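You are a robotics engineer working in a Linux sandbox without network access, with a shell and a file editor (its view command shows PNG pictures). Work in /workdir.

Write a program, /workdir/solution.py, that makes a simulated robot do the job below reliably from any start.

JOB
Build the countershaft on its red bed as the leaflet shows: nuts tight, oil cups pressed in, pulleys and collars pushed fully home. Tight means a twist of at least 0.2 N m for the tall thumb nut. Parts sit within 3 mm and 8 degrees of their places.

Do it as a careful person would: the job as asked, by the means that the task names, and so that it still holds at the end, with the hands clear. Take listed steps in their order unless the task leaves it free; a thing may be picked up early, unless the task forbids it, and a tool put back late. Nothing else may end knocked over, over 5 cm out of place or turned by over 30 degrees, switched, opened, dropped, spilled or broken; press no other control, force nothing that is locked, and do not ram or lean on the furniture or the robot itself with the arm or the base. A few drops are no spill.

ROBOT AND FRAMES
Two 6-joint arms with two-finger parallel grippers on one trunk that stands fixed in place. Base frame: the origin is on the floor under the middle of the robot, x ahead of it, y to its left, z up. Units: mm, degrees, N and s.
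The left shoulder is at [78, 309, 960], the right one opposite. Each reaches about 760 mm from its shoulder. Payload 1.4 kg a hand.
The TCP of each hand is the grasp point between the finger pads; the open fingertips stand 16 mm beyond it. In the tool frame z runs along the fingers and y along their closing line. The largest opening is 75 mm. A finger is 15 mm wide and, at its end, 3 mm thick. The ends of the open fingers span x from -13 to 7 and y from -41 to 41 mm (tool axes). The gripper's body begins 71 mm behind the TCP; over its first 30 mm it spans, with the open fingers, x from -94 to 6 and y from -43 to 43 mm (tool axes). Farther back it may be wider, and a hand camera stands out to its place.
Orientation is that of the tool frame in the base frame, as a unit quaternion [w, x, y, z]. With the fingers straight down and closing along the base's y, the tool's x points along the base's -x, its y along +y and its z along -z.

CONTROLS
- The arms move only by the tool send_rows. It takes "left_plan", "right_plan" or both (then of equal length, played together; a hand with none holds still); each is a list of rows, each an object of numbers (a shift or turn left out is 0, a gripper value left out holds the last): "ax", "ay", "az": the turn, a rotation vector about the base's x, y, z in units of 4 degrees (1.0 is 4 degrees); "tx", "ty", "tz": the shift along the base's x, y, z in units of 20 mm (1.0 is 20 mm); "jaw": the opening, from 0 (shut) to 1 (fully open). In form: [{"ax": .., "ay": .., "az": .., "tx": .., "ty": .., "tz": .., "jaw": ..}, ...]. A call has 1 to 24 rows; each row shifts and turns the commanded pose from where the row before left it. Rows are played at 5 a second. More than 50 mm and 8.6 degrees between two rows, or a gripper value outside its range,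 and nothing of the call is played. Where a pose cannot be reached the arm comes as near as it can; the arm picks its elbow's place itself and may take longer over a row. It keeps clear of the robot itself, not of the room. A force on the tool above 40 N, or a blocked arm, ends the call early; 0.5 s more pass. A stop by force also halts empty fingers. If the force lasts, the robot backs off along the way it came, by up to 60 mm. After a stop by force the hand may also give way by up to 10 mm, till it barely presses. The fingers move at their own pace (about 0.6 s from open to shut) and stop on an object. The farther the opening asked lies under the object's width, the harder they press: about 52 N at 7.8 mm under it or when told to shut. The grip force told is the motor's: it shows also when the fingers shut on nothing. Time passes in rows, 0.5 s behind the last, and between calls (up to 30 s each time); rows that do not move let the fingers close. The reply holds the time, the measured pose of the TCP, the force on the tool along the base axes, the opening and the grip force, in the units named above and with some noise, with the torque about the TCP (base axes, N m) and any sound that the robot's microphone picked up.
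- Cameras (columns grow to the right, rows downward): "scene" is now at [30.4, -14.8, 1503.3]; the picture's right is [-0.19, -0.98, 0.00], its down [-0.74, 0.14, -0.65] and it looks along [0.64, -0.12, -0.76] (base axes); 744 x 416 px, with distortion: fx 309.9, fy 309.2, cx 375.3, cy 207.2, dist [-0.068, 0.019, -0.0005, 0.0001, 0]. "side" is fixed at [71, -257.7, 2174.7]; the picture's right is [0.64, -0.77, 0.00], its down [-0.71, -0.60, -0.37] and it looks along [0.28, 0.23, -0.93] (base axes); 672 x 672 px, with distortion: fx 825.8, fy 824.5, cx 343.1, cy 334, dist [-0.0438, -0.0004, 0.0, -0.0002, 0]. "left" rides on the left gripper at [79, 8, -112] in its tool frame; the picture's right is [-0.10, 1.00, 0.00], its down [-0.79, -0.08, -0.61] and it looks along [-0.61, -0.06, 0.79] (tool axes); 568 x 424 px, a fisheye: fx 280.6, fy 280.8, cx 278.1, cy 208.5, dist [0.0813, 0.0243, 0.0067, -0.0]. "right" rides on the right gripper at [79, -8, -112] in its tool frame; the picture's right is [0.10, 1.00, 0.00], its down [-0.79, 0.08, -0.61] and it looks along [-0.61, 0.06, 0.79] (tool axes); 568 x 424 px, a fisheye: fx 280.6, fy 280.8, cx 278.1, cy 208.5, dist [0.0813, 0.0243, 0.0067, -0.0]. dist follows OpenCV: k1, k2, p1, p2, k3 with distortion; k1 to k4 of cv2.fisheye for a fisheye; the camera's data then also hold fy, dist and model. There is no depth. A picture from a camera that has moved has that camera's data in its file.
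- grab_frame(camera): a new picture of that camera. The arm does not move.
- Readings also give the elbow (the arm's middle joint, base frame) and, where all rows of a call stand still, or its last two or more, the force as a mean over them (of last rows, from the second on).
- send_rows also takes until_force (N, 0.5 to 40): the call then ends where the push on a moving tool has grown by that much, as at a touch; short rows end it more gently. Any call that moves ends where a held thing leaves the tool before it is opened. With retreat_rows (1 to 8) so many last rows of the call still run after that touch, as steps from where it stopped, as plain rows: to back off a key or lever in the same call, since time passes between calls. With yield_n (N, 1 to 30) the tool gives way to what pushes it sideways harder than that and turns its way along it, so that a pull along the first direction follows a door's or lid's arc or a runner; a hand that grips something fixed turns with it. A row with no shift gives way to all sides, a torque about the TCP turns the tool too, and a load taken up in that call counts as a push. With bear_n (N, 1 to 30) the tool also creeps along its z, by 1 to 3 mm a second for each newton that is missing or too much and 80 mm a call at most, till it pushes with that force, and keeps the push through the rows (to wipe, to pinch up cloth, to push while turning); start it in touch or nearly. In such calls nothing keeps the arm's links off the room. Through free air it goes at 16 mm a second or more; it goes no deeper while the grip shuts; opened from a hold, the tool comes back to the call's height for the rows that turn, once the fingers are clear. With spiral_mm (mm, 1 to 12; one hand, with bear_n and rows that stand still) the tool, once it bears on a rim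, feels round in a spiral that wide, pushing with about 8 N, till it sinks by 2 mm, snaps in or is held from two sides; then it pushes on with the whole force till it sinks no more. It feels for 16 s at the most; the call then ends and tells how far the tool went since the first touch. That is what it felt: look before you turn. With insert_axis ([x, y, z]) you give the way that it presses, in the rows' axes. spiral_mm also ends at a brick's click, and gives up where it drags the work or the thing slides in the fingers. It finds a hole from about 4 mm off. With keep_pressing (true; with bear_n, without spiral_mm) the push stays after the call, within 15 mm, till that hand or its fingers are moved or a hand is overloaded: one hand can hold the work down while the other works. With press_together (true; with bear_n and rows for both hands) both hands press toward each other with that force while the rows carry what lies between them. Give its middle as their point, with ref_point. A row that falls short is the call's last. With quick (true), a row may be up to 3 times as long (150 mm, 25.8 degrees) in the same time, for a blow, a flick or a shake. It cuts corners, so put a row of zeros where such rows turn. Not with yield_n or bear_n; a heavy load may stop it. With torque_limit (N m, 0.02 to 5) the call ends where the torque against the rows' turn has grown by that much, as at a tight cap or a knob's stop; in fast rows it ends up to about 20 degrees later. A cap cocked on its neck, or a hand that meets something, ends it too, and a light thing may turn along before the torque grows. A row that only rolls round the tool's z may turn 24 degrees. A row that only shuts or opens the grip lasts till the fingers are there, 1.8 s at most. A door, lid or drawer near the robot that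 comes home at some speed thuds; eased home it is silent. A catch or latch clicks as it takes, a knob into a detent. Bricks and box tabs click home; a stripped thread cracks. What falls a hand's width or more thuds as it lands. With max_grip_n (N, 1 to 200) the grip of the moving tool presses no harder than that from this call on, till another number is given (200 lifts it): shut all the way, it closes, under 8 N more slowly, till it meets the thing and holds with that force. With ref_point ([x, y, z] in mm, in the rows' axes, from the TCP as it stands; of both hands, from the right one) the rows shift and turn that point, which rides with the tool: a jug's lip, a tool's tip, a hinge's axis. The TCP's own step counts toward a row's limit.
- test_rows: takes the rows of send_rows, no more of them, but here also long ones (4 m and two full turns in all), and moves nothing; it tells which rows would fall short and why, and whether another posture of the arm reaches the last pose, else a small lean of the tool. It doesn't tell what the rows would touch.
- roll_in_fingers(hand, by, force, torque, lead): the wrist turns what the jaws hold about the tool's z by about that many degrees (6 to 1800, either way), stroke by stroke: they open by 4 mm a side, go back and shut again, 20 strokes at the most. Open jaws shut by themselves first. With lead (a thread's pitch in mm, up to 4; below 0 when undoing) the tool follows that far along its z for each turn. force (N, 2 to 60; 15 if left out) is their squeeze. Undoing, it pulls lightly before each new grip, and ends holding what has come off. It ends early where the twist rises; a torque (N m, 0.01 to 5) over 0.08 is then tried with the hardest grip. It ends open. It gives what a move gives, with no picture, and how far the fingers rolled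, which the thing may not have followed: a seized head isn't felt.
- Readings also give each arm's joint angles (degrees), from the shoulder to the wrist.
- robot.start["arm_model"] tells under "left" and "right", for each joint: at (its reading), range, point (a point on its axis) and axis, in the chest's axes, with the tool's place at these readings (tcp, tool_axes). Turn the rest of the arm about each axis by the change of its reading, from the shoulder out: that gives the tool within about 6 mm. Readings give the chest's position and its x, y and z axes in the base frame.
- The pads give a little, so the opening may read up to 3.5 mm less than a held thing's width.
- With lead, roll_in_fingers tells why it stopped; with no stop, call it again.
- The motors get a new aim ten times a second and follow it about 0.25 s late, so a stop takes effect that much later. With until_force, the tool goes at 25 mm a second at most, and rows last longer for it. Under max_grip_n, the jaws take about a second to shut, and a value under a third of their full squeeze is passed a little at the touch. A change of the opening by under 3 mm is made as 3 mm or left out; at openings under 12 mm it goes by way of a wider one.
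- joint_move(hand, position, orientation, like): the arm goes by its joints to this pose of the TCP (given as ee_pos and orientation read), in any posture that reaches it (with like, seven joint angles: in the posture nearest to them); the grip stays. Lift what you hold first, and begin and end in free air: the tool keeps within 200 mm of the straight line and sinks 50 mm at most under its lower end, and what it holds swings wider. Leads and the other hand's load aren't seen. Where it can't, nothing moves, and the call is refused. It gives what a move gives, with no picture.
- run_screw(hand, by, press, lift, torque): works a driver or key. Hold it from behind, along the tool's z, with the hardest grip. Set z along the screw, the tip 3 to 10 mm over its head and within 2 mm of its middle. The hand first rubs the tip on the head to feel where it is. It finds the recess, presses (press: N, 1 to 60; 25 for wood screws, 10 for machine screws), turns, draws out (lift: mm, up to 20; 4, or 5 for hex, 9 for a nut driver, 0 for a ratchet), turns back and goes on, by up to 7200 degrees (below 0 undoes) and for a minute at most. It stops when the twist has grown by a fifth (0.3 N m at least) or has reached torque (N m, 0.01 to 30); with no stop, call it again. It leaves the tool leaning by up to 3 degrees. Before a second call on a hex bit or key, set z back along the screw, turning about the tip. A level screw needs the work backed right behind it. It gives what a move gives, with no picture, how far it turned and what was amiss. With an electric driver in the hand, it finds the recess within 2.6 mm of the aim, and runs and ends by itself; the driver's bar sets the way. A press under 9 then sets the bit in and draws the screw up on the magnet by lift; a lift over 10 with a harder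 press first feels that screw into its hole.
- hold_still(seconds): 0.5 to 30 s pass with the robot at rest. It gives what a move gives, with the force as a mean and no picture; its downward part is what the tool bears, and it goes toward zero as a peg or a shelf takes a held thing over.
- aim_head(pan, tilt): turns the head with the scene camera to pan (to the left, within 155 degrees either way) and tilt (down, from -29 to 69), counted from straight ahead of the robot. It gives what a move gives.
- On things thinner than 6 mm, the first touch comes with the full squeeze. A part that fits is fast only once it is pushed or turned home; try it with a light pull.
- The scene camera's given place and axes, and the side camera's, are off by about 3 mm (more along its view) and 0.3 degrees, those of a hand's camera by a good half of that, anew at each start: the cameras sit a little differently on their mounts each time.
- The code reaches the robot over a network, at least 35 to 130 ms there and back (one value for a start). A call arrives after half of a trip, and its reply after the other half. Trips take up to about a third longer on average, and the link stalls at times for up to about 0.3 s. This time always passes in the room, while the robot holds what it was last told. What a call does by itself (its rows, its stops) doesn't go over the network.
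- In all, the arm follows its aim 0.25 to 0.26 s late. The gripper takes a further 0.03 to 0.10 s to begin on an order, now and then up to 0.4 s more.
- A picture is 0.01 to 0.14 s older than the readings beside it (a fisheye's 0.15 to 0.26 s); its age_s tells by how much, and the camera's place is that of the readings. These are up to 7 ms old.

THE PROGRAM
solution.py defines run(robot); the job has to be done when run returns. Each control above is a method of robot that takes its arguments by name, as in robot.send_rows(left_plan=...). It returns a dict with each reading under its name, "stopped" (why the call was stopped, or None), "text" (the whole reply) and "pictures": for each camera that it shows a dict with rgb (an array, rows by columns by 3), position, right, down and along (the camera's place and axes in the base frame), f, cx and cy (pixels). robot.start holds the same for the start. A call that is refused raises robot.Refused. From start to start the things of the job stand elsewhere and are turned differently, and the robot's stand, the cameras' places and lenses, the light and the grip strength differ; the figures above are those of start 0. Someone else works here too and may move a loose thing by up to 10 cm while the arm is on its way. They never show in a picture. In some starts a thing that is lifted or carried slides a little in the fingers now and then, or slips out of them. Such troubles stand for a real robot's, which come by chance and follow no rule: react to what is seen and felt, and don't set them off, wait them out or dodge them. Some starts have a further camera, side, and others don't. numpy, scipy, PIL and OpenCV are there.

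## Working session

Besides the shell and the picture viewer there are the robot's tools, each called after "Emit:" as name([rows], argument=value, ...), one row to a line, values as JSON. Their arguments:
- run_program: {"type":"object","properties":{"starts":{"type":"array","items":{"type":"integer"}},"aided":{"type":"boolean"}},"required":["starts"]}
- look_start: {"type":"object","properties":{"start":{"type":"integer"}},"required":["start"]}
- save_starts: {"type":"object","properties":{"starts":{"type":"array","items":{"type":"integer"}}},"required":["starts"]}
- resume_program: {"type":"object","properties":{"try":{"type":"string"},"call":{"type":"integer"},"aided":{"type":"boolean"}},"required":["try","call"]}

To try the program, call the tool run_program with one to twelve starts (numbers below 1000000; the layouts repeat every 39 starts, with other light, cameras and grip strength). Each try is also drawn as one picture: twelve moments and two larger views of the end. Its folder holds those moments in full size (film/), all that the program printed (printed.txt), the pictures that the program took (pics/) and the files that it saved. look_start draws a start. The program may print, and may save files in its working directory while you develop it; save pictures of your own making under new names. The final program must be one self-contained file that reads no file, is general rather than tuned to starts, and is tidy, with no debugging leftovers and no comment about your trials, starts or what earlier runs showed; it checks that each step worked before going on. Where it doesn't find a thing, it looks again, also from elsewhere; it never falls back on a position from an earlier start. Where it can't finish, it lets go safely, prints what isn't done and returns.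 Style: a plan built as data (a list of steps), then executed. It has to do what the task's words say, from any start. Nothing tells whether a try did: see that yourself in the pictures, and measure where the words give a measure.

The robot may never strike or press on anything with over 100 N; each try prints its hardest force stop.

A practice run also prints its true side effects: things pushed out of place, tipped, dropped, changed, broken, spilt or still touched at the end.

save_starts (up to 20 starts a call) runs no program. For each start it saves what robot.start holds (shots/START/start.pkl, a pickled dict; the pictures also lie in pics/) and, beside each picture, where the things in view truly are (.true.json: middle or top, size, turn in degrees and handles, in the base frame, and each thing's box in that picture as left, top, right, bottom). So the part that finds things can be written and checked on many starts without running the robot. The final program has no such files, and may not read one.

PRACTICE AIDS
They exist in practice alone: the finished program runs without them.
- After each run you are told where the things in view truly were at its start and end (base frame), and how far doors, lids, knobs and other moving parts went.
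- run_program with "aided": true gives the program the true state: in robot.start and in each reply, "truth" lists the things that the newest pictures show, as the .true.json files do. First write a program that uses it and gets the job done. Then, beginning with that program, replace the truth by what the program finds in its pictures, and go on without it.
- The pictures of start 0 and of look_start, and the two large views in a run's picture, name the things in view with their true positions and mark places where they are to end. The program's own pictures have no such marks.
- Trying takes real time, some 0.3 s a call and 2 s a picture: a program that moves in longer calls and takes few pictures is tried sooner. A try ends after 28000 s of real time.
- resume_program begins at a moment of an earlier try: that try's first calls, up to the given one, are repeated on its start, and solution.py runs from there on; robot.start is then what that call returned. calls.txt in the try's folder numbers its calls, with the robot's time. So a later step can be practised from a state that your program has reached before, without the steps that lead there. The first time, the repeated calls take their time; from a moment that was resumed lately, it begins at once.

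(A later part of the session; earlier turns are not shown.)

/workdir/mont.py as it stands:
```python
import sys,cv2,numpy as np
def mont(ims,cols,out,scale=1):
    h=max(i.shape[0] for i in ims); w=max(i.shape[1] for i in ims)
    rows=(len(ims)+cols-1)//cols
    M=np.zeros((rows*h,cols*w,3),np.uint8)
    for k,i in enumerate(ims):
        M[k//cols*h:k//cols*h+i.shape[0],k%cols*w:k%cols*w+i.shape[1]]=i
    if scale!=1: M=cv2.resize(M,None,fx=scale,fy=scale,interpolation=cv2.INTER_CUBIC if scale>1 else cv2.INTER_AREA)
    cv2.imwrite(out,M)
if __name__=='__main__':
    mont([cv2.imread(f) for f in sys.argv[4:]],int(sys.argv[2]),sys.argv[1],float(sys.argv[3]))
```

Emit:
run_program(starts=[1,2,22,25], aided=true)

```text
start 1: the program ran to its end; ended at 251 s after 172 calls; force stops 0; side effects: cs cap1 is still touched; picture: runs/028_start1/film.png
truly, at the start (base frame, mm): countershaft bed middle [637.0, 26.0, 786.0], turned -69.0 degrees; bearing shell middle [465.0, 212.0, 765.0], turned -90.0 degrees; bearing shell middle [530.0, 212.0, 761.0], turned -90.0 degrees; bearing cap middle [615.0, 212.0, 765.0], turned -90.0 degrees; bearing shell middle [465.0, -152.0, 765.0], turned -90.0 degrees; bearing shell middle [530.0, -152.0, 761.0], turned -90.0 degrees; bearing cap middle [615.0, -152.0, 765.0], turned -90.0 degrees; stepped countershaft middle [488.0, 32.0, 774.0], turned -97.0 degrees; brass spacer ring middle [465.0, 348.0, 765.0], turned -90.0 degrees; vee pulley middle [551.0, 348.0, 781.0], turned -90.0 degrees; black stop collar middle [636.0, 348.0, 767.0], turned -90.0 degrees; flanged belt pulley middle [499.0, -288.0, 779.0], turned -90.0 degrees; black stop collar middle [600.0, -288.0, 767.0], turned -90.0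 degrees; tall thumb nut middle [465.0, 280.0, 766.0], turned -90.0 degrees; tall thumb nut middle [530.0, 280.0, 766.0], turned -90.0 degrees; oil cup middle [615.0, 280.0, 769.0], turned -90.0 degrees
truly, at the end (base frame, mm): countershaft bed middle [637.0, 26.0, 786.0], turned -69.0 degrees; bearing shell middle [618.0, 78.0, 797.0], turned -69.0 degrees; bearing shell middle [616.0, 77.0, 814.0], turned -69.0 degrees; bearing cap middle [617.0, 77.0, 819.0], turned -68.0 degrees; bearing shell middle [658.0, -25.0, 797.0], turned -69.0 degrees; bearing shell middle [656.0, -25.0, 814.0], turned -69.0 degrees; bearing cap middle [623.0, -70.0, 819.0], turned -72.0 degrees; stepped countershaft middle [637.0, 27.0, 806.0], turned -68.0 degrees; brass spacer ring middle [465.0, 348.0, 765.0], turned -90.0 degrees; vee pulley middle [551.0, 348.0, 781.0], turned -90.0 degrees; black stop collar middle [636.0, 348.0, 767.0], turned -90.0 degrees; flanged belt pulley middle [499.0, -288.0, 779.0], turned -90.0 degrees; black stop collar middle [600.0, -288.0, 767.0], turned -90.0 degrees; tall thumb nut middle [465.0, 280.0, 766.0], turned -90.0 degrees; tall thumb nut middle [530.0, 280.0, 766.0], turned -90.0 degrees; oil cup middle [615.0, 280.0, 769.0], turned -90.0 degrees
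TROUBLE right cap the right arm cannot reach the place of the cap

start 2: the program ran to its end; ended at 102 s after 65 calls; force stops 0; side effects: none; picture: runs/028_start2/film.png
truly, at the start (base frame, mm): countershaft bed middle [620.0, 20.0, 786.0], turned -84.0 degrees; bearing shell middle [465.0, 212.0, 765.0], turned -90.0 degrees; bearing shell middle [530.0, 212.0, 761.0], turned -90.0 degrees; bearing cap middle [615.0, 212.0, 765.0], turned -90.0 degrees; bearing shell middle [465.0, -152.0, 765.0], turned -90.0 degrees; bearing shell middle [530.0, -152.0, 761.0], turned -90.0 degrees; bearing cap middle [615.0, -152.0, 765.0], turned -90.0 degrees; stepped countershaft middle [492.0, 29.0, 774.0], turned -79.0 degrees; brass spacer ring middle [465.0, 348.0, 765.0], turned -90.0 degrees; vee pulley middle [551.0, 348.0, 781.0], turned -90.0 degrees; black stop collar middle [636.0, 348.0, 767.0], turned -90.0 degrees; flanged belt pulley middle [499.0, -288.0, 779.0], turned -90.0 degrees; black stop collar middle [600.0, -288.0, 767.0], turned -90.0 degrees; tall thumb nut middle [465.0, 280.0, 766.0], turned -90.0 degrees; tall thumb nut middle [530.0, 280.0, 766.0], turned -90.0 degrees; oil cup middle [615.0, 280.0, 769.0], turned -90.0 degrees
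truly, at the end (base frame, mm): countershaft bed middle [620.0, 20.0, 786.0], turned -84.0 degrees; bearing shell middle [614.0, 75.0, 797.0], turned -84.0 degrees; bearing shell middle [530.0, 212.0, 761.0], turned -90.0 degrees; bearing cap middle [615.0, 212.0, 765.0], turned -90.0 degrees; bearing shell middle [625.0, -35.0, 797.0], turned -84.0 degrees; bearing shell middle [530.0, -152.0, 761.0], turned -90.0 degrees; bearing cap middle [615.0, -152.0, 765.0], turned -90.0 degrees; stepped countershaft middle [501.0, 36.0, 774.0], turned -83.0 degrees; brass spacer ring middle [465.0, 348.0, 765.0], turned -90.0 degrees; vee pulley middle [551.0, 348.0, 781.0], turned -90.0 degrees; black stop collar middle [636.0, 348.0, 767.0], turned -90.0 degrees; flanged belt pulley middle [499.0, -288.0, 779.0], turned -90.0 degrees; black stop collar middle [600.0, -288.0, 767.0], turned -90.0 degrees; tall thumb nut middle [465.0, 280.0, 766.0], turned -90.0 degrees; tall thumb nut middle [530.0, 280.0, 766.0], turned -90.0 degrees; oil cup middle [615.0, 280.0, 769.0], turned -90.0 degrees
TROUBLE shaft the left arm was stopped: stopped in row 6 (left hand): the held thing left the tool; the commanded pose is now the measured one

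start 22: the program ran to its end; ended at 149 s after 98 calls; force stops 0; side effects: cs low0 is still touched; picture: runs/028_start22/film.png
truly, at the start (base frame, mm): countershaft bed middle [634.0, 41.0, 786.0], turned -109.0 degrees; bearing shell middle [469.0, 208.0, 765.0], turned -89.0 degrees; bearing shell middle [534.0, 209.0, 761.0], turned -89.0 degrees; bearing cap middle [619.0, 211.0, 765.0], turned -89.0 degrees; bearing shell middle [469.0, -151.0, 765.0], turned -90.0 degrees; bearing shell middle [534.0, -151.0, 761.0], turned -90.0 degrees; bearing cap middle [619.0, -151.0, 765.0], turned -90.0 degrees; stepped countershaft middle [480.0, 30.0, 774.0], turned -90.0 degrees; brass spacer ring middle [466.0, 344.0, 765.0], turned -89.0 degrees; vee pulley middle [552.0, 346.0, 781.0], turned -89.0 degrees; black stop collar middle [637.0, 347.0, 767.0], turned -89.0 degrees; flanged belt pulley middle [504.0, -287.0, 779.0], turned -90.0 degrees; black stop collar middle [605.0, -287.0, 767.0], turned -90.0 degrees; tall thumb nut middle [468.0, 276.0, 766.0], turned -89.0 degrees; tall thumb nut middle [533.0, 277.0, 766.0], turned -89.0 degrees; oil cup middle [618.0, 279.0, 769.0], turned -89.0 degrees
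truly, at the end (base frame, mm): countershaft bed middle [634.0, 41.0, 786.0], turned -109.0 degrees; bearing shell middle [648.0, 90.0, 809.0], turned -109.0 degrees; bearing shell middle [534.0, 209.0, 761.0], turned -89.0 degrees; bearing cap middle [619.0, 211.0, 765.0], turned -89.0 degrees; bearing shell middle [469.0, -151.0, 765.0], turned -90.0 degrees; bearing shell middle [534.0, -151.0, 761.0], turned -90.0 degrees; bearing cap middle [619.0, -151.0, 765.0], turned -90.0 degrees; stepped countershaft middle [480.0, 30.0, 774.0], turned -90.0 degrees; brass spacer ring middle [466.0, 344.0, 765.0], turned -89.0 degrees; vee pulley middle [552.0, 346.0, 781.0], turned -89.0 degrees; black stop collar middle [637.0, 347.0, 767.0], turned -89.0 degrees; flanged belt pulley middle [504.0, -287.0, 779.0], turned -90.0 degrees; black stop collar middle [605.0, -287.0, 767.0], turned -90.0 degrees; tall thumb nut middle [468.0, 276.0, 766.0], turned -89.0 degrees; tall thumb nut middle [533.0, 277.0, 766.0], turned -89.0 degrees; oil cup middle [618.0, 279.0, 769.0], turned -89.0 degrees
TROUBLE left lower shell the lower shell does not go in

start 25: the program ran to its end; ended at 971 s after 496 calls; force stops 0; side effects: none; picture: runs/028_start25/film.png
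truly, at the start (base frame, mm): countershaft bed middle [630.0, 35.0, 786.0], turned -61.0 degrees; bearing shell middle [465.0, 212.0, 765.0], turned -90.0 degrees; bearing shell middle [530.0, 212.0, 761.0], turned -90.0 degrees; bearing cap middle [615.0, 212.0, 765.0], turned -90.0 degrees; bearing shell middle [468.0, -156.0, 765.0], turned -90.0 degrees; bearing shell middle [533.0, -157.0, 761.0], turned -90.0 degrees; bearing cap middle [618.0, -157.0, 765.0], turned -90.0 degrees; stepped countershaft middle [476.0, 24.0, 774.0], turned -80.0 degrees; brass spacer ring middle [465.0, 348.0, 765.0], turned -90.0 degrees; vee pulley middle [551.0, 348.0, 781.0], turned -90.0 degrees; black stop collar middle [636.0, 348.0, 767.0], turned -90.0 degrees; flanged belt pulley middle [501.0, -292.0, 779.0], turned -90.0 degrees; black stop collar middle [603.0, -293.0, 767.0], turned -90.0 degrees; tall thumb nut middle [465.0, 280.0, 766.0], turned -90.0 degrees; tall thumb nut middle [530.0, 280.0, 766.0], turned -90.0 degrees; oil cup middle [615.0, 280.0, 769.0], turned -90.0 degrees
truly, at the end (base frame, mm): countershaft bed middle [630.0, 35.0, 786.0], turned -61.0 degrees; bearing shell middle [602.0, 83.0, 797.0], turned -61.0 degrees; bearing shell middle [605.0, 84.0, 814.0], turned -61.0 degrees; bearing cap middle [604.0, 83.0, 819.0], turned -61.0 degrees; bearing shell middle [657.0, -13.0, 797.0], turned -61.0 degrees; bearing shell middle [657.0, -13.0, 814.0], turned -61.0 degrees; bearing cap middle [657.0, -13.0, 819.0], turned -61.0 degrees; stepped countershaft middle [630.0, 35.0, 805.0], turned -61.0 degrees; brass spacer ring middle [465.0, 348.0, 765.0], turned -90.0 degrees; vee pulley middle [551.0, 348.0, 781.0], turned -90.0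 degrees; black stop collar middle [635.0, 348.0, 767.0], turned -90.0 degrees; flanged belt pulley middle [501.0, -292.0, 779.0], turned -90.0 degrees; black stop collar middle [603.0, -293.0, 767.0], turned -90.0 degrees; tall thumb nut middle [629.0, 98.0, 832.0], turned -110.0 degrees; tall thumb nut middle [577.0, 69.0, 832.0], turned -111.0 degrees; oil cup middle [615.0, 280.0, 769.0], turned -90.0 degrees
TROUBLE right rear nut the right arm was stopped: stopped in row 6 (right hand): the held thing left the tool; the commanded pose is now the measured one
```

```bash
cd /workdir; cat runs/028_start2/log.txt | tail -45; echo; echo ======; cat runs/028_start22/log.txt | cut -c1-200
```

```text
  laid [-0.95 -0.46  0.08  0.09  0.43  0.46]
  look 13 c35 l m0.80 d [-0.   0.5 -0.   0.1  0.   0. ] p 1.0
  gauge lower shell 0.82 [-0.09 -0.04 -0.2  -0.28  1.18 -0.4 ]
CHECKPOINT s0 call 35 clock 48.7
== right lower shell right score -4.2 [ 464.87 -151.98  773.9 ] z [ 0.66 -0.   -0.75] [ 0.65  0.06 -0.75] c 35 t 48.7
  look 14 c38 r m0.70 d [ 1.5  0.3  0.2  0.1  0.1 -0. ] p 1.0
  look 15 c40 r m0.68 d [-0.1  0.5  0.  -0.   0.1  0.2] p -0.8
  take lower shell True [ 0.3 -0.6 -0.5 -0.2 -0.2 -0.5] c 40
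  look 16 c42 r m0.67 d [ 0.  -0.1  0.   0.   0.  -0. ] p -0.7
  opening 34.5 54.0 hold off [ 0.3 -0.6  0.7  0.3 -0.4  0.2]
  look 17 c44 r m0.68 d [-0.1 -0.2 -0.2  0.  -0.  -0. ] p -0.9 held 0.67 [-0.2 -0.1  0.2  0.1  0.1  0.4]
  look 18 c46 r m0.75 d [ 0.2 -1.3 -1.8 -0.2  0.1 -0.1] p 1.0 held 0.64 [-0.  -0.1 -0.   0.  -0.3  0. ]
  air 1.2 [-1.76 -0.82  0.  ] [0. 0. 0.]
  air 3.8 [0.65 0.63 0.  ] [0. 0. 0.]
  look 19 c52 r m0.77 d [ 0.7  0.2  0.2  0.  -0.1 -0.1] p 1.0 held 0.66 [-0.1  0.  -0.   0.   0.1 -0. ]
  peck 1 -10.5 [0.19 0.4  0.  ] part [ 0.23  0.38 -0.25  0.    0.42 -0.08]
  laid [ 0.36  0.9  -0.6   0.07  0.33 -0.06]
  look 20 c56 r m0.76 d [-0.7  0.1 -0.3 -0.1  0.1 -0. ] p 1.0
  gauge lower shell 0.7 [ 0.    0.05 -0.26 -0.29 -0.96 -0.42]
CHECKPOINT s1 call 56 clock 81.7
== shaft left score -4.4 [492.45  29.98 773.72] z [ 0.37 -0.65 -0.66] [ 0.31 -0.68 -0.66] c 56 t 81.7
  look 21 c59 l m0.68 d [ 0.6 -0.8  1.3 -0.3 -0.1  0.1] p 1.0
  look 22 c61 l m0.68 d [ 0.3 -0.1 -0.4 -0.1  0.1  0. ] p 1.0
  take shaft True [ 0.4 -0.3 -0.6 -0.1 -0.2 -0.4] c 61
  look 23 c63 l m0.70 d [0.1 0.  0.2 0.  0.1 0. ] p 1.0
  opening 23.5 53.5 hold off [-0.1  0.1  0.7 -0.1  0.2  0.4]
   ! send_rows ['stopped in row 6 (left hand): the held thing left the tool; the commanded pose is now the measured one']
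TROUBLE shaft the left arm was stopped: stopped in row 6 (left hand): the held thing left the tool; the commanded pose is now the measured one
CHECKPOINT trouble call 64 clock 98.6
  T countershaft bed [ 0. -0. 46.] 0.0 0
  T bearing shell [-0.2 55.3 57. ] 0.0 4
  T bearing shell [-69.4 200.4  21. ] -6.0 180
  T bearing cap [ 15.1 191.5  25. ] -6.0 0
  T bearing shell [ -0.8 -55.2  57. ] 0.0 1
  T bearing shell [-107.5 -161.7   21. ] -6.0 180
  T bearing cap [ -23.  -170.5   25. ] -6.0 0
  T stepped countershaft [-116.7   28.4   34. ] 1.0 58
  T brass spacer ring [-119.9  342.4   25. ] -6.0 2
  T vee pulley [-34.3 333.4  41. ] -6.0 1
  T black stop collar [ 50.2 324.5  27. ] -6.0 2
  T flanged belt pulley [-152.5 -293.7   39. ] -6.0 1
  T black stop collar [ -52.1 -304.2   27. ] -6.0 2
  T tall thumb nut [-127.   274.8   26. ] -6.0 0
  T tall thumb nut [-62.3 268.   26. ] -6.0 0
  T oil cup [ 22.2 259.1  29. ] -6.0 0

======
  look 1 c3 l m0.74 d [-2.4  3.2 -4.4 -0.2  1.8  2.2] p 1.0
  look 2 c4 l m0.74 d [ 0.  -0.   0.1  0.   0.  -0. ] p 1.0
  look 3 c6 l m0.73 d [-1.6  1.5 -0.3  0.  -0.  -0.1] p 1.0
  look 4 c10 r m0.82 d [-4.  -2.4 -0.6 -3.7  0.3  4.4] p 0.8
  look 5 c11 r m0.82 d [-0.   0.  -0.2 -0.  -0.  -0. ] p 0.8
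  look 6 c13 r m0.76 d [ 0.3 -0.  -1.  -0.1 -0.1  0. ] p 0.7
== left lower shell left score -4.3 [465.99 211.23 773.9 ] z [ 0.62  0.   -0.79] [ 0.58 -0.2  -0.79] c 14 t 21.0
  look 7 c16 l m0.63 d [-0.  -0.1  0.7 -0.1  0.   0.1] p 1.0
  look 8 c18 l m0.65 d [-0.  -0.7  0.4 -0.   0.1 -0. ] p -1.0
  take lower shell True [ 0.7  0.1  0.4 -0.1  0.2 -0.1] c 20
  look 9 c22 l m0.67 d [ 0.1  0.4 -0.5  0.   0.   0.1] p 0.5
  opening 34.6 55.4 hold off [-1.9 -2.5 -1.   0.3  1.4  0.6]
  look 10 c24 l m0.66 d [-0.2 -0.8  0.1  0.  -0.  -0.1] p 1.0 held 0.69 [ 0.8  0.1 -0.5 -0.4  1.3 -0.6]
  look 11 c26 l m0.69 d [ 1.   1.2 -2.6  0.2 -0.   0.5] p 1.0 held 0.62 [ 0.1  0.  -0.  -0.  -0.1  0. ]
  air -0.3 [-0.26 -0.39  0.  ] [0. 0. 0.]
  look 12 c31 l m0.68 d [ 0.1 -0.5  1.1 -0.  -0.1 -0.1] p -1.0 held 0.66 [-0.1  0.1 -0.1 -0.  -0.   0. ]
  peck 0 -1.9 [ 1.   -0.51  0.  ] part [ 1.11 -0.16  8.27  0.08 -0.11 -0.21]
  air 3.1 [-1.59  0.06  0.  ] [0. 0. 0.]
  air 1.6 [-0.08  0.26  0.  ] [0. 0. 0.]
  look 13 c39 l m0.68 d [ 0.   0.2 -0.4 -0.   0.  -0. ] p -1.0 held 0.62 [-0.  0. -0. -0. -0.  0.]
  peck 2 -1.9 [1.27 0.06 0.  ] part [ 1.18  0.47  8.27  0.11 -0.06 -0.24]
  air 2.1 [-0.55  0.59  0.  ] [ 0.5  -0.04  0.  ]
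  look 14 c45 l m0.68 d [-0.2  0.1 -0.2  0.  -0.  -0. ] p -1.0 held 0.63 [-0.   0.1 -0.1 -0.  -0.1  0.1]
  peck 3 -1.9 [1.4  0.37 0.  ] part [ 1.2   0.8   8.34  0.05 -0.35 -0.17]
  air 2.8 [-2.01 -0.4   0.  ] [-0.56 -0.43  0.  ]
  look 15 c51 l m0.68 d [ 0.1  0.1  0.3  0.  -0.  -0. ] p -1.0 held 0.64 [ 0.   0.1 -0.  -0.  -0.   0. ]
  peck 4 -1.9 [ 0.81 -1.11  0.  ] part [ 1.13 -0.78  8.27  0.04 -0.67 -0.24]
  air 2.0 [-0.79  0.83  0.  ] [0.15 0.85 0.  ]
  look 16 c57 l m0.67 d [ 0.  -0.  -0.4  0.  -0.   0. ] p -1.0 held 0.61 [-0.   0.1 -0.  -0.  -0.   0. ]
  peck 5 -1.9 [1.14 0.08 0.  ] part [ 1.05  0.44  8.34  0.01 -0.81 -0.48]
  air 3.4 [-3.15  0.28  0.  ] [ 0.54 -0.84  0.  ]
  air 2.1 [-1.02 -0.62  0.  ] [ 0.54 -0.84  0.  ]
  look 17 c65 l m0.68 d [-0.  -0.2  0.2 -0.  -0.  -0. ] p -1.0 held 0.61 [-0.   0.2 -0.  -0.1 -0.   0. ]
  peck 7 -1.9 [ 0.86 -0.82  0.  ] part [ 1.08 -0.5   8.31  0.18 -0.13 -0.1 ]
  air 3.0 [-2.39  0.07  0.  ] [-1.08  0.29  0.  ]
  look 18 c71 l m0.69 d [-0.   0.4  0.   0.1  0.   0. ] p -1.0 held 0.66 [ 0.   0.1 -0.  -0.  -0.   0. ]
  peck 8 -1.8 [ 1.04 -0.35  0.  ] part [ 1.09  0.    8.37 -0.08 -0.6  -0.25]
  air 3.0 [-1.72  2.    0.  ] [1.09 0.56 0.  ]
  air 1.6 [-0.12  1.18  0.  ] [1.09 0.56 0.  ]
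  look 19 c79 l m0.69 d [ 0.1 -0.2  0.3  0.  -0.1 -0. ] p -1.0 held 0.61 [ 0.   0.  -0.  -0.  -0.1  0. ]
  peck 10 -1.9 [1.17 0.16 0.  ] part [ 1.06  0.53  8.35 -0.01 -0.1  -0.11]
  air 2.2 [-0.65 -0.35  0.  ] [-0.45 -1.24  0.  ]
  look 20 c85 l m0.69 d [ 0.3  0.5  0.2 -0.1 -0.   0. ] p -1.0 held 0.65 [ 0.   0.1 -0.  -0.  -0.1  0. ]
  peck 11 -1.9 [ 0.82 -1.    0.  ] part [ 1.1  -0.68  8.32  0.2  -0.26 -0.06]
  air -0.3 [ 0.03 -4.08  0.  ] [-0.54  1.31  0.  ]
  air 0.8 [-2.56  5.8   0.  ] [-0.54  1.31  0.  ]
  air 3.1 [-0.69  2.19  0.  ] [-0.54  1.31  0.  ]
  look 21 c95 l m0.67 d [-0.2 -0.4 -0.6  0.   0.  -0. ] p -1.0 held 0.6 [-0.   0.2 -0.  -0.   0.   0. ]
  peck 14 -1.8 [1.4  0.79 0.  ] part [ 1.07  1.2   8.41 -0.02 -0.43 -0.2 ]
  air 2.4 [-0.97  0.87  0.  ] [ 1.36 -0.64  0.  ]
TROUBLE left lower shell the lower shell does not go in
CHECKPOINT trouble call 97 clock 146.4
  T countershaft bed [ 0.  0. 46.] 0.0 0
  T bearing shell [-2.7 50.9 69. ] 0.0 1
  T bearing shell [-149.2  126.3   21. ] 20.0 180
  T bearing cap [-69.5 155.9  25. ] 20.0 0
  T bearing shell [ -93.5 -235.3   25. ] 19.0 0
  T bearing shell [ -32.  -214.1   21. ] 19.0 180
  T bearing cap [  48.3 -186.4   25. ] 19.0 0
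  T stepped countershaft [-142.   -60.5   34. ] 19.0 0
  T brass spacer ring [-257.5  231.8   25. ] 20.0 2
  T vee pulley [-176.8  261.7   41. ] 20.0 1
  T black stop collar [-96.8 290.3  27. ] 20.0 2
  T flanged belt pulley [ -16.1 -352.5   39. ] 19.0 1
  T black stop collar [  79.4 -319.6   27. ] 19.0 2
  T tall thumb nut [-233.5  168.2   26. ] 20.0 0
  T tall thumb nut [-172.3  190.3   26. ] 20.0 0
  T oil cup [-92.6 219.8  29. ] 20.0 0
```

```bash
cd /workdir; cat runs/028_start1/log.txt | cut -c1-190
```

```text
  look 1 c3 l m0.80 d [-1.1  0.3  4.9  0.1 -2.4 -0.1] p 1.0
  look 2 c4 l m0.78 d [ 0.5 -0.   0.2 -0.  -0.1  0. ] p 1.0
  look 3 c6 l m0.78 d [ 0.4  0.  -0.3  0.1 -0.2 -0. ] p 1.0
  look 4 c10 r m0.84 d [-0.3  3.4  4.6 -2.5 -2.6  1.7] p 1.0
  look 5 c11 r m0.83 d [-0.  0.  0. -0. -0.  0.] p 1.0
  look 6 c13 r m0.83 d [0.1 0.2 0.3 0.1 0.  0.1] p 1.0
== left lower shell left score -5.2 [464.99 212.   773.9 ] z [ 0.69 -0.   -0.72] [ 0.65  0.25 -0.72] c 14 t 21.0
  look 7 c16 l m0.70 d [-0.4  0.4  1.3 -0.   0.1 -0.2] p 1.0
  look 8 c18 l m0.72 d [-0.1  0.2 -0.1 -0.   0.1 -0.1] p -1.0
  take lower shell True [-0.5 -0.1 -0.4 -0.2 -0.5  0.1] c 18
  look 9 c20 l m0.72 d [ 0.1 -0.  -0.  -0.   0.  -0. ] p -0.8
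  opening 34.8 50.7 hold off [ 1.7  0.5  0.6 -0.1 -0.1 -1.6]
  look 10 c22 l m0.70 d [-0.1 -0.9  0.5 -0.   0.  -0.1] p -0.3 held 0.63 [-0.  -0.2 -0.8 -0.  -0.2 -0.3]
  look 11 c24 l m0.76 d [-0.8  1.1 -3.3  0.1  0.1  0.2] p 0.9 held 0.67 [ 0.1  0.1  0.  -0.  -0.1  0. ]
  air 1.8 [-1.23  0.5   0.  ] [0. 0. 0.]
  air 2.0 [ 0.32 -0.04  0.  ] [0. 0. 0.]
  look 12 c30 l m0.76 d [-0.  -0.9  0.1 -0.1  0.  -0.1] p 1.0 held 0.68 [ 0.  -0.3  0.  -0.1  0.1 -0. ]
  peck 1 -9.5 [-2.   -1.11  0.  ] part [-2.27 -0.31  0.7   0.34  0.61  0.22]
  laid [-3.19 -0.78  0.33  0.17  0.76  0.16]
  look 13 c34 l m0.76 d [ 0.3  0.6  0.2  0.1 -0.1  0.1] p 1.0
  gauge lower shell 0.78 [-0.33  0.07 -0.14  0.24  0.84 -0.28]
CHECKPOINT s0 call 34 clock 48.3
== right lower shell right score -5.5 [ 464.95 -151.97  773.9 ] z [ 0.77 -0.   -0.64] [ 0.71  0.28 -0.64] c 34 t 48.3
  look 14 c37 r m0.76 d [ 1.2 -0.6  0.3  0.2  0.1  0.1] p 1.0
  look 15 c39 r m0.70 d [ 0.  -0.1  0.2 -0.   0.   0.1] p -1.0
  take lower shell True [-0.9  1.  -0.   0.4  0.1 -0.1] c 42
  look 16 c44 r m0.69 d [-0.1  0.2 -0.  -0.  -0.  -0. ] p -0.6
  opening 34.8 50.2 hold off [ 1.3 -1.   0.1 -0.7 -0.2 -0.6]
  look 17 c46 r m0.74 d [ 0.2 -0.4 -0.   0.  -0.  -0. ] p -0.9 held 0.72 [ 0.4 -0.1 -1.2 -0.8  3.4  1.2]
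  look 18 c48 r m0.78 d [ 0.3 -1.6  0.3 -0.2 -0.1 -0.3] p -1.0 held 0.69 [-0.1 -0.1 -0.2  0.1 -0.  -0.1]
  air 2.3 [-0.85 -1.84  0.  ] [0. 0. 0.]
  air 4.7 [ 0.4  -0.34  0.  ] [0. 0. 0.]
  look 19 c54 r m0.76 d [-0.1  0.2 -2.1 -0.   0.3  0. ] p 1.0 held 0.9 [-0.1 -0.1 -0.1  0.1 -0.  -0.1]
  peck 1 -9.5 [-2.08  0.34  0.  ] part [-1.81  1.07  0.73  0.05  0.87 -0.28]
  laid [-2.12  0.62  0.7  -0.01  0.82 -0.36]
  look 20 c58 r m0.79 d [-0.4  0.5 -0.1 -0.   0.1 -0. ] p 1.0
  gauge lower shell 0.72 [-0.06  0.3   0.   -0.25 -0.87  0.34]
CHECKPOINT s1 call 58 clock 83.5
== shaft left score -4.7 [488.32  32.44 773.71] z [ 0.1  -0.72 -0.68] [ 0.42 -0.59 -0.68] c 58 t 83.5
  look 21 c62 l m0.71 d [ 0.2 -0.  -0.3  0.2 -0.1  0.3] p 1.0
  look 22 c64 l m0.70 d [ 0.2  0.   0.3 -0.  -0.1  0. ] p 1.0
  take shaft True [ 0.4  0.3  0.7 -0.2 -0.5  0.1] c 65
  look 23 c67 l m0.71 d [-0.1 -0.2  0.2 -0.1  0.  -0. ] p 1.0
  opening 23.5 50.2 hold off [ 0.5 -0.9 -0.2 -0.3  0.4  0.1]
  look 24 c69 l m0.73 d [-0.2 -0.1 -0.3  0.2 -0.1 -0. ] p 1.0 held 0.68 [ 0.  -0.   0.1  0.   0.   0. ]
  look 25 c71 l m0.75 d [-1.7 -0.3 -0.4  0.1  0.2 -0.2] p -0.8 held 0.77 [-0.2  0.1  0.1 -0.1 -0.1 -0.1]
  air -0.0 [-3.86  1.83  0.  ] [0. 0. 0.]
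  air 3.4 [ 0.34 -0.36  0.  ] [0. 0. 0.]
  look 26 c77 l m0.69 d [ 1.   0.3 -0.5 -0.   0.   0.1] p 1.0 held 0.75 [-0.1 -0.   0.1  0.  -0.1  0. ]
  peck 1 -7.1 [ 0.38 -1.13  0.  ] part [-0.06 -1.19 -0.11  0.24  0.63 -0.2 ]
  laid [-0.39 -0.72 -0.49  0.42  0.76 -0.16]
  look 27 c81 l m0.73 d [ 0.1 -0.6  0.8 -0.1 -0.   0. ] p -1.0
  gauge shaft 0.74 [-0.11 -1.28 -0.31  0.28 -0.   -0.05]
CHECKPOINT s2 call 81 clock 119.6
== left upper shell left score -5.0 [529.85 211.68 752.  ] z [ 0.69 -0.   -0.72] [ 0.65  0.25 -0.72] c 81 t 119.6
  look 28 c83 l m0.70 d [ 1.6  1.   0.2 -0.2 -0.2 -0.4] p -1.0
  look 29 c85 l m0.74 d [-0.4 -0.4  0.2 -0.   0.  -0. ] p -0.8
  take upper shell True [ 1.1 -0.   0.9 -0.1 -0.3  0. ] c 86
  look 30 c88 l m0.73 d [-0.1  0.3 -0.1  0.   0.  -0. ] p 1.0
  opening 34.3 50.0 hold off [-0.6  0.8 -0.4 -0.4 -0.2 -0.7]
  look 31 c90 l m0.71 d [ 0.2  0.2  0.3 -0.  -0.1  0.1] p 0.9 held 0.75 [ 0.2  0.1  0.5 -0.2  1.4  0.1]
  look 32 c92 l m0.73 d [-0.6 -0.3 -0.8 -0.   0.1  0. ] p 0.7 held 0.65 [-0.1  0.1 -0.1  0.  -0.2 -0. ]
  air 2.4 [-1.66  0.36  0.  ] [0. 0. 0.]
  air 3.6 [ 0.54 -0.34  0.  ] [0. 0. 0.]
  look 33 c98 l m0.71 d [ 0.3 -0.6  0.  -0.1 -0.  -0. ] p 0.8 held 0.57 [-0.1  0.  -0.1  0.  -0.1 -0. ]
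  peck 1 -6.2 [ 0.04 -0.76  0.  ] part [-0.24 -0.72  0.13  0.12 -0.07  0.13]
   nudge 0.74
   nudge 0.43
   nudge 0.24
  laid [-1.31  0.04 -0.8   0.03  0.09 -0.14]
  look 34 c106 l m0.75 d [-0.1  0.5  0.4  0.  -0.   0. ] p 1.0
  gauge upper shell 0.79 [-0.2  -0.07 -0.42  0.25  0.26 -0.44]
CHECKPOINT s3 call 106 clock 153.0
== right upper shell right score -5.2 [ 529.96 -151.95  752.  ] z [ 0.73  0.   -0.68] [ 0.68  0.26 -0.68] c 106 t 153.0
  look 35 c109 r m0.73 d [ 1.  -0.4  1.2  0.3 -0.3  0.1] p 0.4
  look 36 c111 r m0.72 d [-0.4  1.   0.2  0.  -0.   0.2] p -1.0
  take upper shell True [ 0.4 -0.1  0.6  0.2  0.1 -0.1] c 112
  look 37 c114 r m0.72 d [ 0.1  0.2 -0.1 -0.  -0.   0. ] p -1.0
  opening 34.0 49.8 hold off [-0.3  0.1 -0.6  0.   0.2  0.6]
  look 38 c116 r m0.73 d [-0.1 -0.1  0.2  0.1  0.   0. ] p -1.0 held 0.85 [-0.2  0.  -0.   0.1  0.8 -0.1]
  look 39 c118 r m0.76 d [ 0.3 -1.7 -2.2 -0.3  0.2 -0.3] p 1.0 held 0.77 [ 0.   0.2 -0.   0.  -0.1  0. ]
  air 1.8 [-2.06 -1.89  0.  ] [0. 0. 0.]
  air 2.0 [ 0.4  -0.38  0.  ] [0. 0. 0.]
  look 40 c124 r m0.76 d [ 0.1  0.4  0.6  0.1 -0.1 -0. ] p 1.0 held 0.52 [ 0.  0. -0.  0. -0.  0.]
  peck 1 -6.3 [-1.79  0.05  0.  ] part [-1.65  0.7   0.01  0.02  0.87 -0.19]
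   nudge 0.73
   nudge 0.40
   nudge 0.43
   nudge 0.27
  laid [-2.27 -0.72 -0.14 -0.12  1.03 -0.15]
  look 41 c133 r m0.77 d [-0.3  0.1 -0.2 -0.1  0.1 -0.1] p 1.0
  gauge upper shell 0.79 [-0.14 -0.18 -0.22 -0.39 -0.15  0.35]
CHECKPOINT s4 call 133 clock 191.0
== left cap left score -5.2 [614.91 211.75 752.  ] z [ 0.73  0.   -0.68] [ 0.68  0.26 -0.68] c 133 t 191.0
  look 42 c136 l m0.73 d [ 0.   0.  -0.4  0.1 -0.  -0. ] p 1.0
  look 43 c138 l m0.70 d [ 0.  -0.4  0.  -0.   0.1 -0.1] p -1.0
  take cap True [ 0.7 -0.8  0.9 -0.2 -0.2 -0.1] c 139
  look 44 c141 l m0.70 d [ 0.2 -0.1  0.  -0.   0.   0. ] p -1.0
  opening 27.8 50.0 hold off [-0.6  0.1 -0.7  0.3  0.3  0.3]
  look 45 c143 l m0.71 d [-0.5 -0.2  0.2 -0.   0.  -0. ] p -1.0 held 0.79 [ 0.1  0.1 -0.1 -0.1  0.2  0. ]
  look 46 c145 l m0.75 d [-0.5 -0.2 -0.2  0.  -0.1 -0. ] p 1.0 held 0.78 [ 0.1  0.   0.  -0.   0.1 -0. ]
  air 0.4 [-3.32  0.05  0.  ] [0. 0. 0.]
  air -0.3 [-0.7   1.07  0.  ] [0. 0. 0.]
  air -1.6 [-0.58 -0.3   0.  ] [0. 0. 0.]
  look 47 c153 l m0.75 d [ 0.3 -0.1  0.1 -0.1 -0.   0. ] p 1.0 held 0.77 [-0.1  0.1 -0.  -0.  -0.2  0. ]
  peck 2 -18.2 [-1.38  0.1   0.  ] part [-1.25  0.59  7.77  0.7   1.16  0.12]
  laid [-2.43 -0.72 -0.39  0.58  1.3  -0.  ]
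  look 48 c158 l m0.72 d [ 0.6  0.3  0.3  0.1 -0.1  0.1] p 1.0
  gauge cap 0.72 [ 0.06 -0.22  0.13 -0.11 -0.24  0.16]
CHECKPOINT s5 call 158 clock 228.2
== right cap right score -5.2 [ 614.85 -152.1   752.  ] z [ 0.73 -0.   -0.68] [ 0.68  0.26 -0.68] c 158 t 228.2
  look 49 c161 r m0.78 d [ 0.   0.5  0.6  0.2 -0.2  0.1] p 1.0
  look 50 c163 r m0.74 d [-0.1  0.4  0.2 -0.   0.1  0.1] p -1.0
  take cap True [ 0.6  0.1  0.8 -0.  -0.1 -0. ] c 164
  look 51 c166 r m0.74 d [ 0.1 -0.1 -0.   0.   0.  -0. ] p -1.0
  opening 27.8 50.5 hold off [-1.   0.  -1.   0.2  0.1 -0.4]
  look 52 c168 r m0.73 d [-0.3 -0.1 -0.1 -0.1 -0.  -0. ] p -0.9 held 0.83 [-0.1 -0.1  0.1 -0.  -0.1  0.1]
  look 53 c170 r m0.75 d [-0.  -2.4 -0.7 -0.4 -0.  -0.2] p 1.0 held 0.72 [-0.   0.  -0.   0.   0.1  0.1]
  air -25.8 [-35.14 -45.49   0.  ] [0. 0. 0.]
TROUBLE right cap the right arm cannot reach the place of the cap
CHECKPOINT trouble call 171 clock 248.4
  T countershaft bed [ 0. -0. 46.] 0.0 0
  T bearing shell [ 0.9 55.4 57. ] 0.0 7
  T bearing shell [-1.3 55.1 74. ] 0.0 173
  T bearing cap [-0.4 54.8 79. ] 1.0 0
  T bearing shell [  1.3 -55.1  57. ] 0.0 8
  T bearing shell [ -0.5 -54.4  74. ] 0.0 172
  T bearing cap [-47.5 -84.6  79. ] -3.0 13
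  T stepped countershaft [ 0.4  0.9 66. ] 1.0 0
  T brass spacer ring [-45.2 362.3  25. ] -21.0 2
  T vee pulley [ 35.1 331.4  41. ] -21.0 1
  T black stop collar [114.5 301.   27. ] -21.0 2
  T flanged belt pulley [-241.4 -243.7   39. ] -21.0 1
  T black stop collar [-147.1 -279.9   27. ] -21.0 2
  T tall thumb nut [-69.6 298.8  26. ] -21.0 0
  T tall thumb nut [ -8.9 275.5  26. ] -21.0 0
  T oil cup [ 70.5 245.   29. ] -21.0 0
```

```bash
cd /workdir; cat runs/028_start25/log.txt | cut -c1-170 | grep -v "^  look" | sed -n '60,330p'
```

```text
  laid [-1.23 -1.04 -1.23  0.12  1.09 -0.06]
  gauge cap 0.76 [ 0.03 -0.43  0.01  0.18 -0.28 -0.25]
CHECKPOINT s5 call 168 clock 253.0
== right cap right score -5.7 [ 615.53 -154.61  752.  ] z [ 0.77 -0.01 -0.64] [ 0.67  0.37 -0.64] c 168 t 253.0
  take cap True [-0.   1.   0.7  0.2  0.1  0.2] c 174
  opening 27.9 60.2 hold off [-0.1  0.3 -0.3 -0.4 -0.2 -0.6]
  air -0.0 [-1.81 -2.09  0.  ] [0. 0. 0.]
  air -0.4 [-1.73 -0.28  0.  ] [0. 0. 0.]
  air -0.9 [-1.11 -1.21  0.  ] [0. 0. 0.]
  air 0.4 [ 0.87 -0.37  0.  ] [0. 0. 0.]
  peck 3 0.3 [6.31 1.52 0.  ] part [ 6.25 -1.75 26.33 -0.17 -0.29 -0.5 ]
  air -1.2 [-0.33 -1.44  0.  ] [0. 0. 0.]
  peck 4 -9.8 [-0.99 -0.42  0.  ] part [-1.07  0.12 16.16 -0.33  0.04 -0.46]
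  laid [-1.57 -0.69 -0.09 -0.3   0.1  -0.53]
  gauge cap 0.77 [ 0.11  0.1   0.03 -0.08 -0.21 -0.3 ]
CHECKPOINT s6 call 201 clock 303.1
== left rear nut left score -3.8 [464.55 280.71 752.  ] z [ 0.62 -0.   -0.79] [ 0.62 -0.01 -0.79] c 201 t 303.1
  take nut True [-0.3 -0.3  0.2  0.1  0.2 -0.1] c 207
  opening 23.2 60.0 hold off [ 0.7 -0.2  0.4 -0.5 -0.1  0. ]
  air 6.2 [0.84 0.35 0.  ] [0. 0. 0.]
  peck 0 -6.6 [-0.85  0.11  0.  ] part [-0.69  0.51  7.36 -0.02  0.11  0.31]
  sweep 53.0 6.0 -102.0
  nut at 5.20 0.56 [ 1.6 -0.4  2.2 -0.4 -0.5  0.2]
  nut at 3.37 0.64 [ 1.4  0.6  0.2 -0.1 -0.1  0.1]
  nut at 1.45 0.62 [ 0.8 -0.2  1.5 -0.1 -0.4 -0.2]
  nut at 0.71 0.6 [ 0.9 -0.3  1.8 -0.2 -0.5 -0.1]
   twist [0.0, 0.04, 0.07] 59.6 [ 2.   0.8  3.9  0.2 -0.8  0.6]
   twist [0.04, 0.2, 0.07] 59.5 [ 2.2 -0.5  4.1  0.  -0.8  0.1]
   twist [0.05, 0.01, 0.06] 60.0 [ 2.6 -0.9  3.8 -0.1 -0.7  0.2]
   twist [0.06, -0.14, 0.04] 60.4 [ 2.8 -1.4  3.8 -0.2 -0.9  0.1]
   twist [0.09, -0.03, 0.05] 60.1 [ 2.5 -2.1  3.2 -0.3 -0.9 -0.3]
   twist [0.02, 0.06, 0.08] 59.9 [ 1.7 -2.8  2.7 -0.5 -0.8 -0.4]
   twist [-0.05, 0.08, -0.04] 60.1 [ 1.5 -3.   2.7 -0.4 -0.6 -0.3]
   twist [-0.06, 0.08, 0.07] 59.8 [ 0.8 -3.6  2.5 -0.5 -0.6 -0.1]
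   twist [-0.03, -0.08, -0.01] 60.2 [-0.3 -3.9  2.2 -0.5 -0.4 -0.4]
   twist [0.0, -0.18, 0.02] 60.2 [-1.  -4.   2.2 -0.4 -0.2 -0.4]
  nut at 0.35 0.6 [ 1.4 -0.4  1.3 -0.4 -0.2 -0.1]
   twist [0.12, 0.19, 0.02] 59.9 [ 1.7  0.7  2.8  0.1 -0.6 -0.1]
   twist [0.14, 0.17, 0.01] 60.3 [ 2.   0.3  2.3  0.1 -0.7 -0.1]
   twist [-0.04, 0.14, 0.04] 59.8 [ 2.4 -0.8  2.3 -0.  -0.7 -0.1]
   twist [0.15, 0.14, 0.03] 59.4 [ 2.4 -1.4  2.4 -0.1 -0.8  0.1]
   twist [0.13, -0.01, 0.05] 60.1 [ 2.2 -2.3  2.2 -0.3 -0.9 -0.2]
   twist [-0.01, 0.12, 0.01] 59.7 [ 1.6 -2.5  1.5 -0.4 -0.7 -0.1]
   twist [-0.07, -0.08, -0.04] 60.1 [ 1.4 -3.2  1.3 -0.3 -0.5 -0.6]
   twist [-0.11, 0.03, 0.0] 59.5 [ 0.9 -3.5  1.2 -0.3 -0.4 -0.4]
   twist [0.02, -0.08, 0.01] 60.1 [ 0.2 -3.8  1.3 -0.2 -0.2 -0.5]
   twist [-0.09, -0.12, 0.0] 59.9 [-0.9 -4.   1.  -0.2 -0.2 -0.6]
  nut at -0.00 0.6 [ 1.1 -0.9  1.4 -0.5 -0.2 -0.2]
   twist [0.02, 0.03, 0.0] 59.8 [ 1.6  0.6  3.3  0.3 -0.6  0.2]
   twist [0.11, 0.11, 0.02] 59.4 [ 2.  -0.   3.3  0.1 -0.6  0.2]
   twist [0.03, 0.09, 0.02] 60.4 [ 2.3 -0.7  3.1 -0.  -0.6  0.2]
   twist [0.09, 0.08, 0.01] 60.1 [ 2.4 -1.5  3.2 -0.2 -0.6  0.2]
   twist [0.04, -0.01, -0.01] 60.3 [ 2.3 -2.   3.  -0.3 -0.7 -0.2]
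   twist [-0.01, -0.02, 0.07] 59.8 [ 1.4 -2.8  2.3 -0.5 -0.7  0.2]
   twist [0.01, -0.07, 0.1] 60.3 [ 1.1 -2.9  2.3 -0.5 -0.3  0.4]
   twist [0.17, 0.16, 0.27] 60.1 [ 0.1 -2.9  1.9 -0.1  0.1  1.2]
   twist [0.08, 0.09, 0.24] 59.8 [-0.6 -3.2  1.9  0.   0.3  1.2]
   twist [-0.03, 0.08, 0.07] 60.1 [-1.1 -2.9  2.  -0.2  0.3  0.1]
  nut at -0.27 0.57 [ 0.9 -1.   2.9 -0.2 -0.7 -0.2]
   twist [-0.04, -0.06, 0.21] 59.3 [ 1.5  0.4  3.5  0.  -0.9  1.5]
   twist [0.14, 0.07, 0.17] 60.0 [ 3.2  0.2  3.1 -0.2 -1.2  0.7]
   twist [0.18, 0.15, 0.31] 60.1 [ 3.8 -0.9  3.4 -0.6 -1.2  1.2]
  gauge nut 0.77 [-0.09  0.19 -0.4   0.29 -0.09 -0.  ]
CHECKPOINT s7 call 348 clock 632.0
== left front nut left score -2.9 [529.22 281.2  752.  ] z [ 0.47 -0.13 -0.87] [ 0.47 -0.13 -0.87] c 348 t 632.0
  take nut True [ 0.5 -0.2  0.2  0.  -0.1 -0.1] c 353
  opening 23.2 59.7 hold off [-0.1  0.4 -0.2 -0.1  0.   0. ]
  air 0.3 [-1.74  1.46  0.  ] [0. 0. 0.]
  air -0.8 [-0.54  0.32  0.  ] [0. 0. 0.]
  peck 1 -6.7 [-1.07  0.3   0.  ] part [-0.79  0.78  7.26  0.35  0.38  0.05]
  sweep 41.0 6.0 -114.0
  nut at 5.14 0.72 [ 0.8 -0.9 -0.9 -0.3 -0.1 -0.1]
  nut at 3.15 0.75 [ 0.7  0.1 -0.2 -0.1 -0.1  0.1]
  nut at 1.07 0.76 [ 1.2  0.   0.6 -0.2  0.  -0.1]
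  nut at 0.73 0.75 [ 0.   0.4 -0.2 -0.2 -0.3 -0.1]
   twist [-0.1, 0.1, 0.06] 60.0 [ 1.4  0.7  2.1 -0.1 -0.6  0.2]
   twist [-0.04, -0.16, 0.02] 60.4 [ 1.6 -0.2  2.2 -0.3 -0.5  0.6]
   twist [-0.17, -0.07, 0.0] 60.0 [ 1.9 -0.3  1.9 -0.3 -0.4  0.6]
   twist [-0.03, -0.06, 0.05] 60.2 [ 1.8 -0.7  1.4 -0.5 -0.4  0.2]
   twist [-0.13, -0.07, 0.04] 59.4 [ 1.7 -1.3  1.7 -0.6 -0.4  0.1]
   twist [-0.07, 0.07, 0.01] 59.9 [ 1.  -1.7  1.1 -0.6 -0.2  0.4]
   twist [-0.04, 0.22, 0.03] 60.2 [ 0.6 -2.3  1.1 -0.8 -0.1 -0.1]
   twist [-0.11, -0.11, 0.06] 59.9 [ 0.1 -2.6  0.8 -0.7 -0.2 -0.1]
   twist [-0.04, 0.03, 0.02] 59.7 [-0.4 -3.   0.9 -0.8 -0.1 -0.2]
   twist [-0.13, 0.14, 0.07] 60.2 [-1.  -2.8  1.1 -0.5 -0.1  0.1]
   twist [-0.08, -0.1, 0.02] 60.0 [-1.4 -2.9  1.1 -0.5  0.1 -0.6]
  nut at 0.29 0.71 [ 0.2  0.   0.   0.1 -0.1 -0.1]
   twist [0.09, -0.1, 0.08] 60.6 [ 1.2  0.2  1.4  0.2 -0.3  0.3]
   twist [-0.04, 0.07, 0.02] 60.5 [ 1.4 -0.2  1.2  0.1 -0.3  0.1]
   twist [0.03, -0.07, 0.01] 60.0 [ 1.6 -0.5  1.1 -0.  -0.3 -0. ]
   twist [0.06, 0.1, 0.01] 60.4 [ 1.6 -1.2  1.  -0.2 -0.4  0.2]
   twist [0.13, 0.07, 0.05] 60.1 [ 1.1 -1.7  1.  -0.3 -0.2 -0. ]
   twist [-0.09, 0.12, 0.03] 59.9 [ 0.6 -2.  -0.  -0.4 -0.4  0.2]
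   twist [-0.07, 0.13, 0.01] 60.4 [ 0.1 -2.2  0.3 -0.3 -0.2 -0. ]
   twist [-0.06, 0.11, 0.04] 60.2 [ 0.  -2.4  0.2 -0.2  0.   0.1]
   twist [-0.03, 0.17, 0.04] 60.2 [-0.4 -3.1  0.1 -0.5 -0.   0.5]
   twist [0.07, -0.03, 0.15] 59.5 [ 0.  -4.1  0.5 -0.   0.5  0.6]
   twist [0.04, 0.11, 0.2] 60.6 [-1.3 -4.9  0.4 -0.3  0.5  1. ]
  nut at -0.03 0.72 [ 0.4 -0.3  0.2 -0.2  0.  -0.1]
   twist [-0.06, 0.04, 0.2] 59.7 [ 2.   0.3  1.7 -0.3 -1.1  1.4]
   twist [0.07, 0.05, 0.21] 60.0 [ 3.  -0.4  1.4 -0.3 -1.1  1. ]
   twist [-0.05, 0.03, 0.3] 60.1 [ 2.6 -1.4  1.9 -0.6 -0.9  1.7]
   twist [-0.01, 0.06, 0.2] 60.1 [ 3.4 -2.5  1.5 -0.8 -1.   1.4]
   twist [0.0, 0.05, 0.31] 59.9 [ 2.5 -2.8  1.6 -0.9 -0.8  1.8]
   twist [-0.06, -0.05, 0.08] 59.7 [ 1.8 -3.6  1.1 -0.5 -0.4  0.9]
   twist [-0.01, 0.04, 0.3] 59.3 [ 1.2 -3.9  1.1 -0.6 -0.   1.6]
  gauge nut 0.78 [-0.17  0.08 -0.14  0.15  0.27 -0.  ]
CHECKPOINT s8 call 483 clock 948.4
== right rear nut right score -8.7 [ 465.51 -219.69  752.  ] z [ 0.61  0.61 -0.52] [ 0.62  0.6  -0.52] c 483 t 948.4
  take nut True [-1.2  0.2 -0.4  0.1  0.4  0.2] c 492
  opening 23.6 60.2 hold off [ 0.5  0.3  0.2 -0.7 -1.1 -0.2]
   ! send_rows ['stopped in row 6 (right hand): the held thing left the tool; the commanded pose is now the measured one']
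TROUBLE right rear nut the right arm was stopped: stopped in row 6 (right hand): the held thing left the tool; the commanded pose is now the measured one
CHECKPOINT trouble call 495 clock 968.1
  T countershaft bed [ 0.  0. 46.] 0.0 0
  T bearing shell [-1.2 55.6 57. ] 0.0 8
  T bearing shell [ 1.9 55.  74. ] 0.0 172
  T bearing cap [ 0.5 54.6 79. ] 0.0 0
  T bearing shell [  0.3 -55.1  57. ] 0.0 1
  T bearing shell [  0.3 -55.1  74. ] 0.0 179
  T bearing cap [  0.3 -55.1  79. ] 0.0 0
  T stepped countershaft [ 0.  0. 65.] 0.0 1
  T brass spacer ring [  7.4 353.7  25. ] -29.0 2
  T vee pulley [ 82.7 312.1  41. ] -29.0 1
  T black stop collar [156.1 271.3  27. ] -29.0 1
  T flanged belt pulley [-271.4 -223.5   39. ] -29.0 1
  T black stop collar [-182.6 -273.8   27. ] -29.0 2
  T tall thumb nut [29.7 55.6 92. ] -49.0 0
  T tall thumb nut [-29.9  55.4  92. ] -50.0 0
  T oil cup [105.7 221.6  29. ] -29.0 0
```

```bash
cd /workdir; python3 mont.py v/m.jpg 2 0.5 runs/028_start22/o7.jpg runs/028_start22/o9.jpg runs/028_start22/o10.jpg runs/028_start22/o12.jpg
```

```text
(no output)
```

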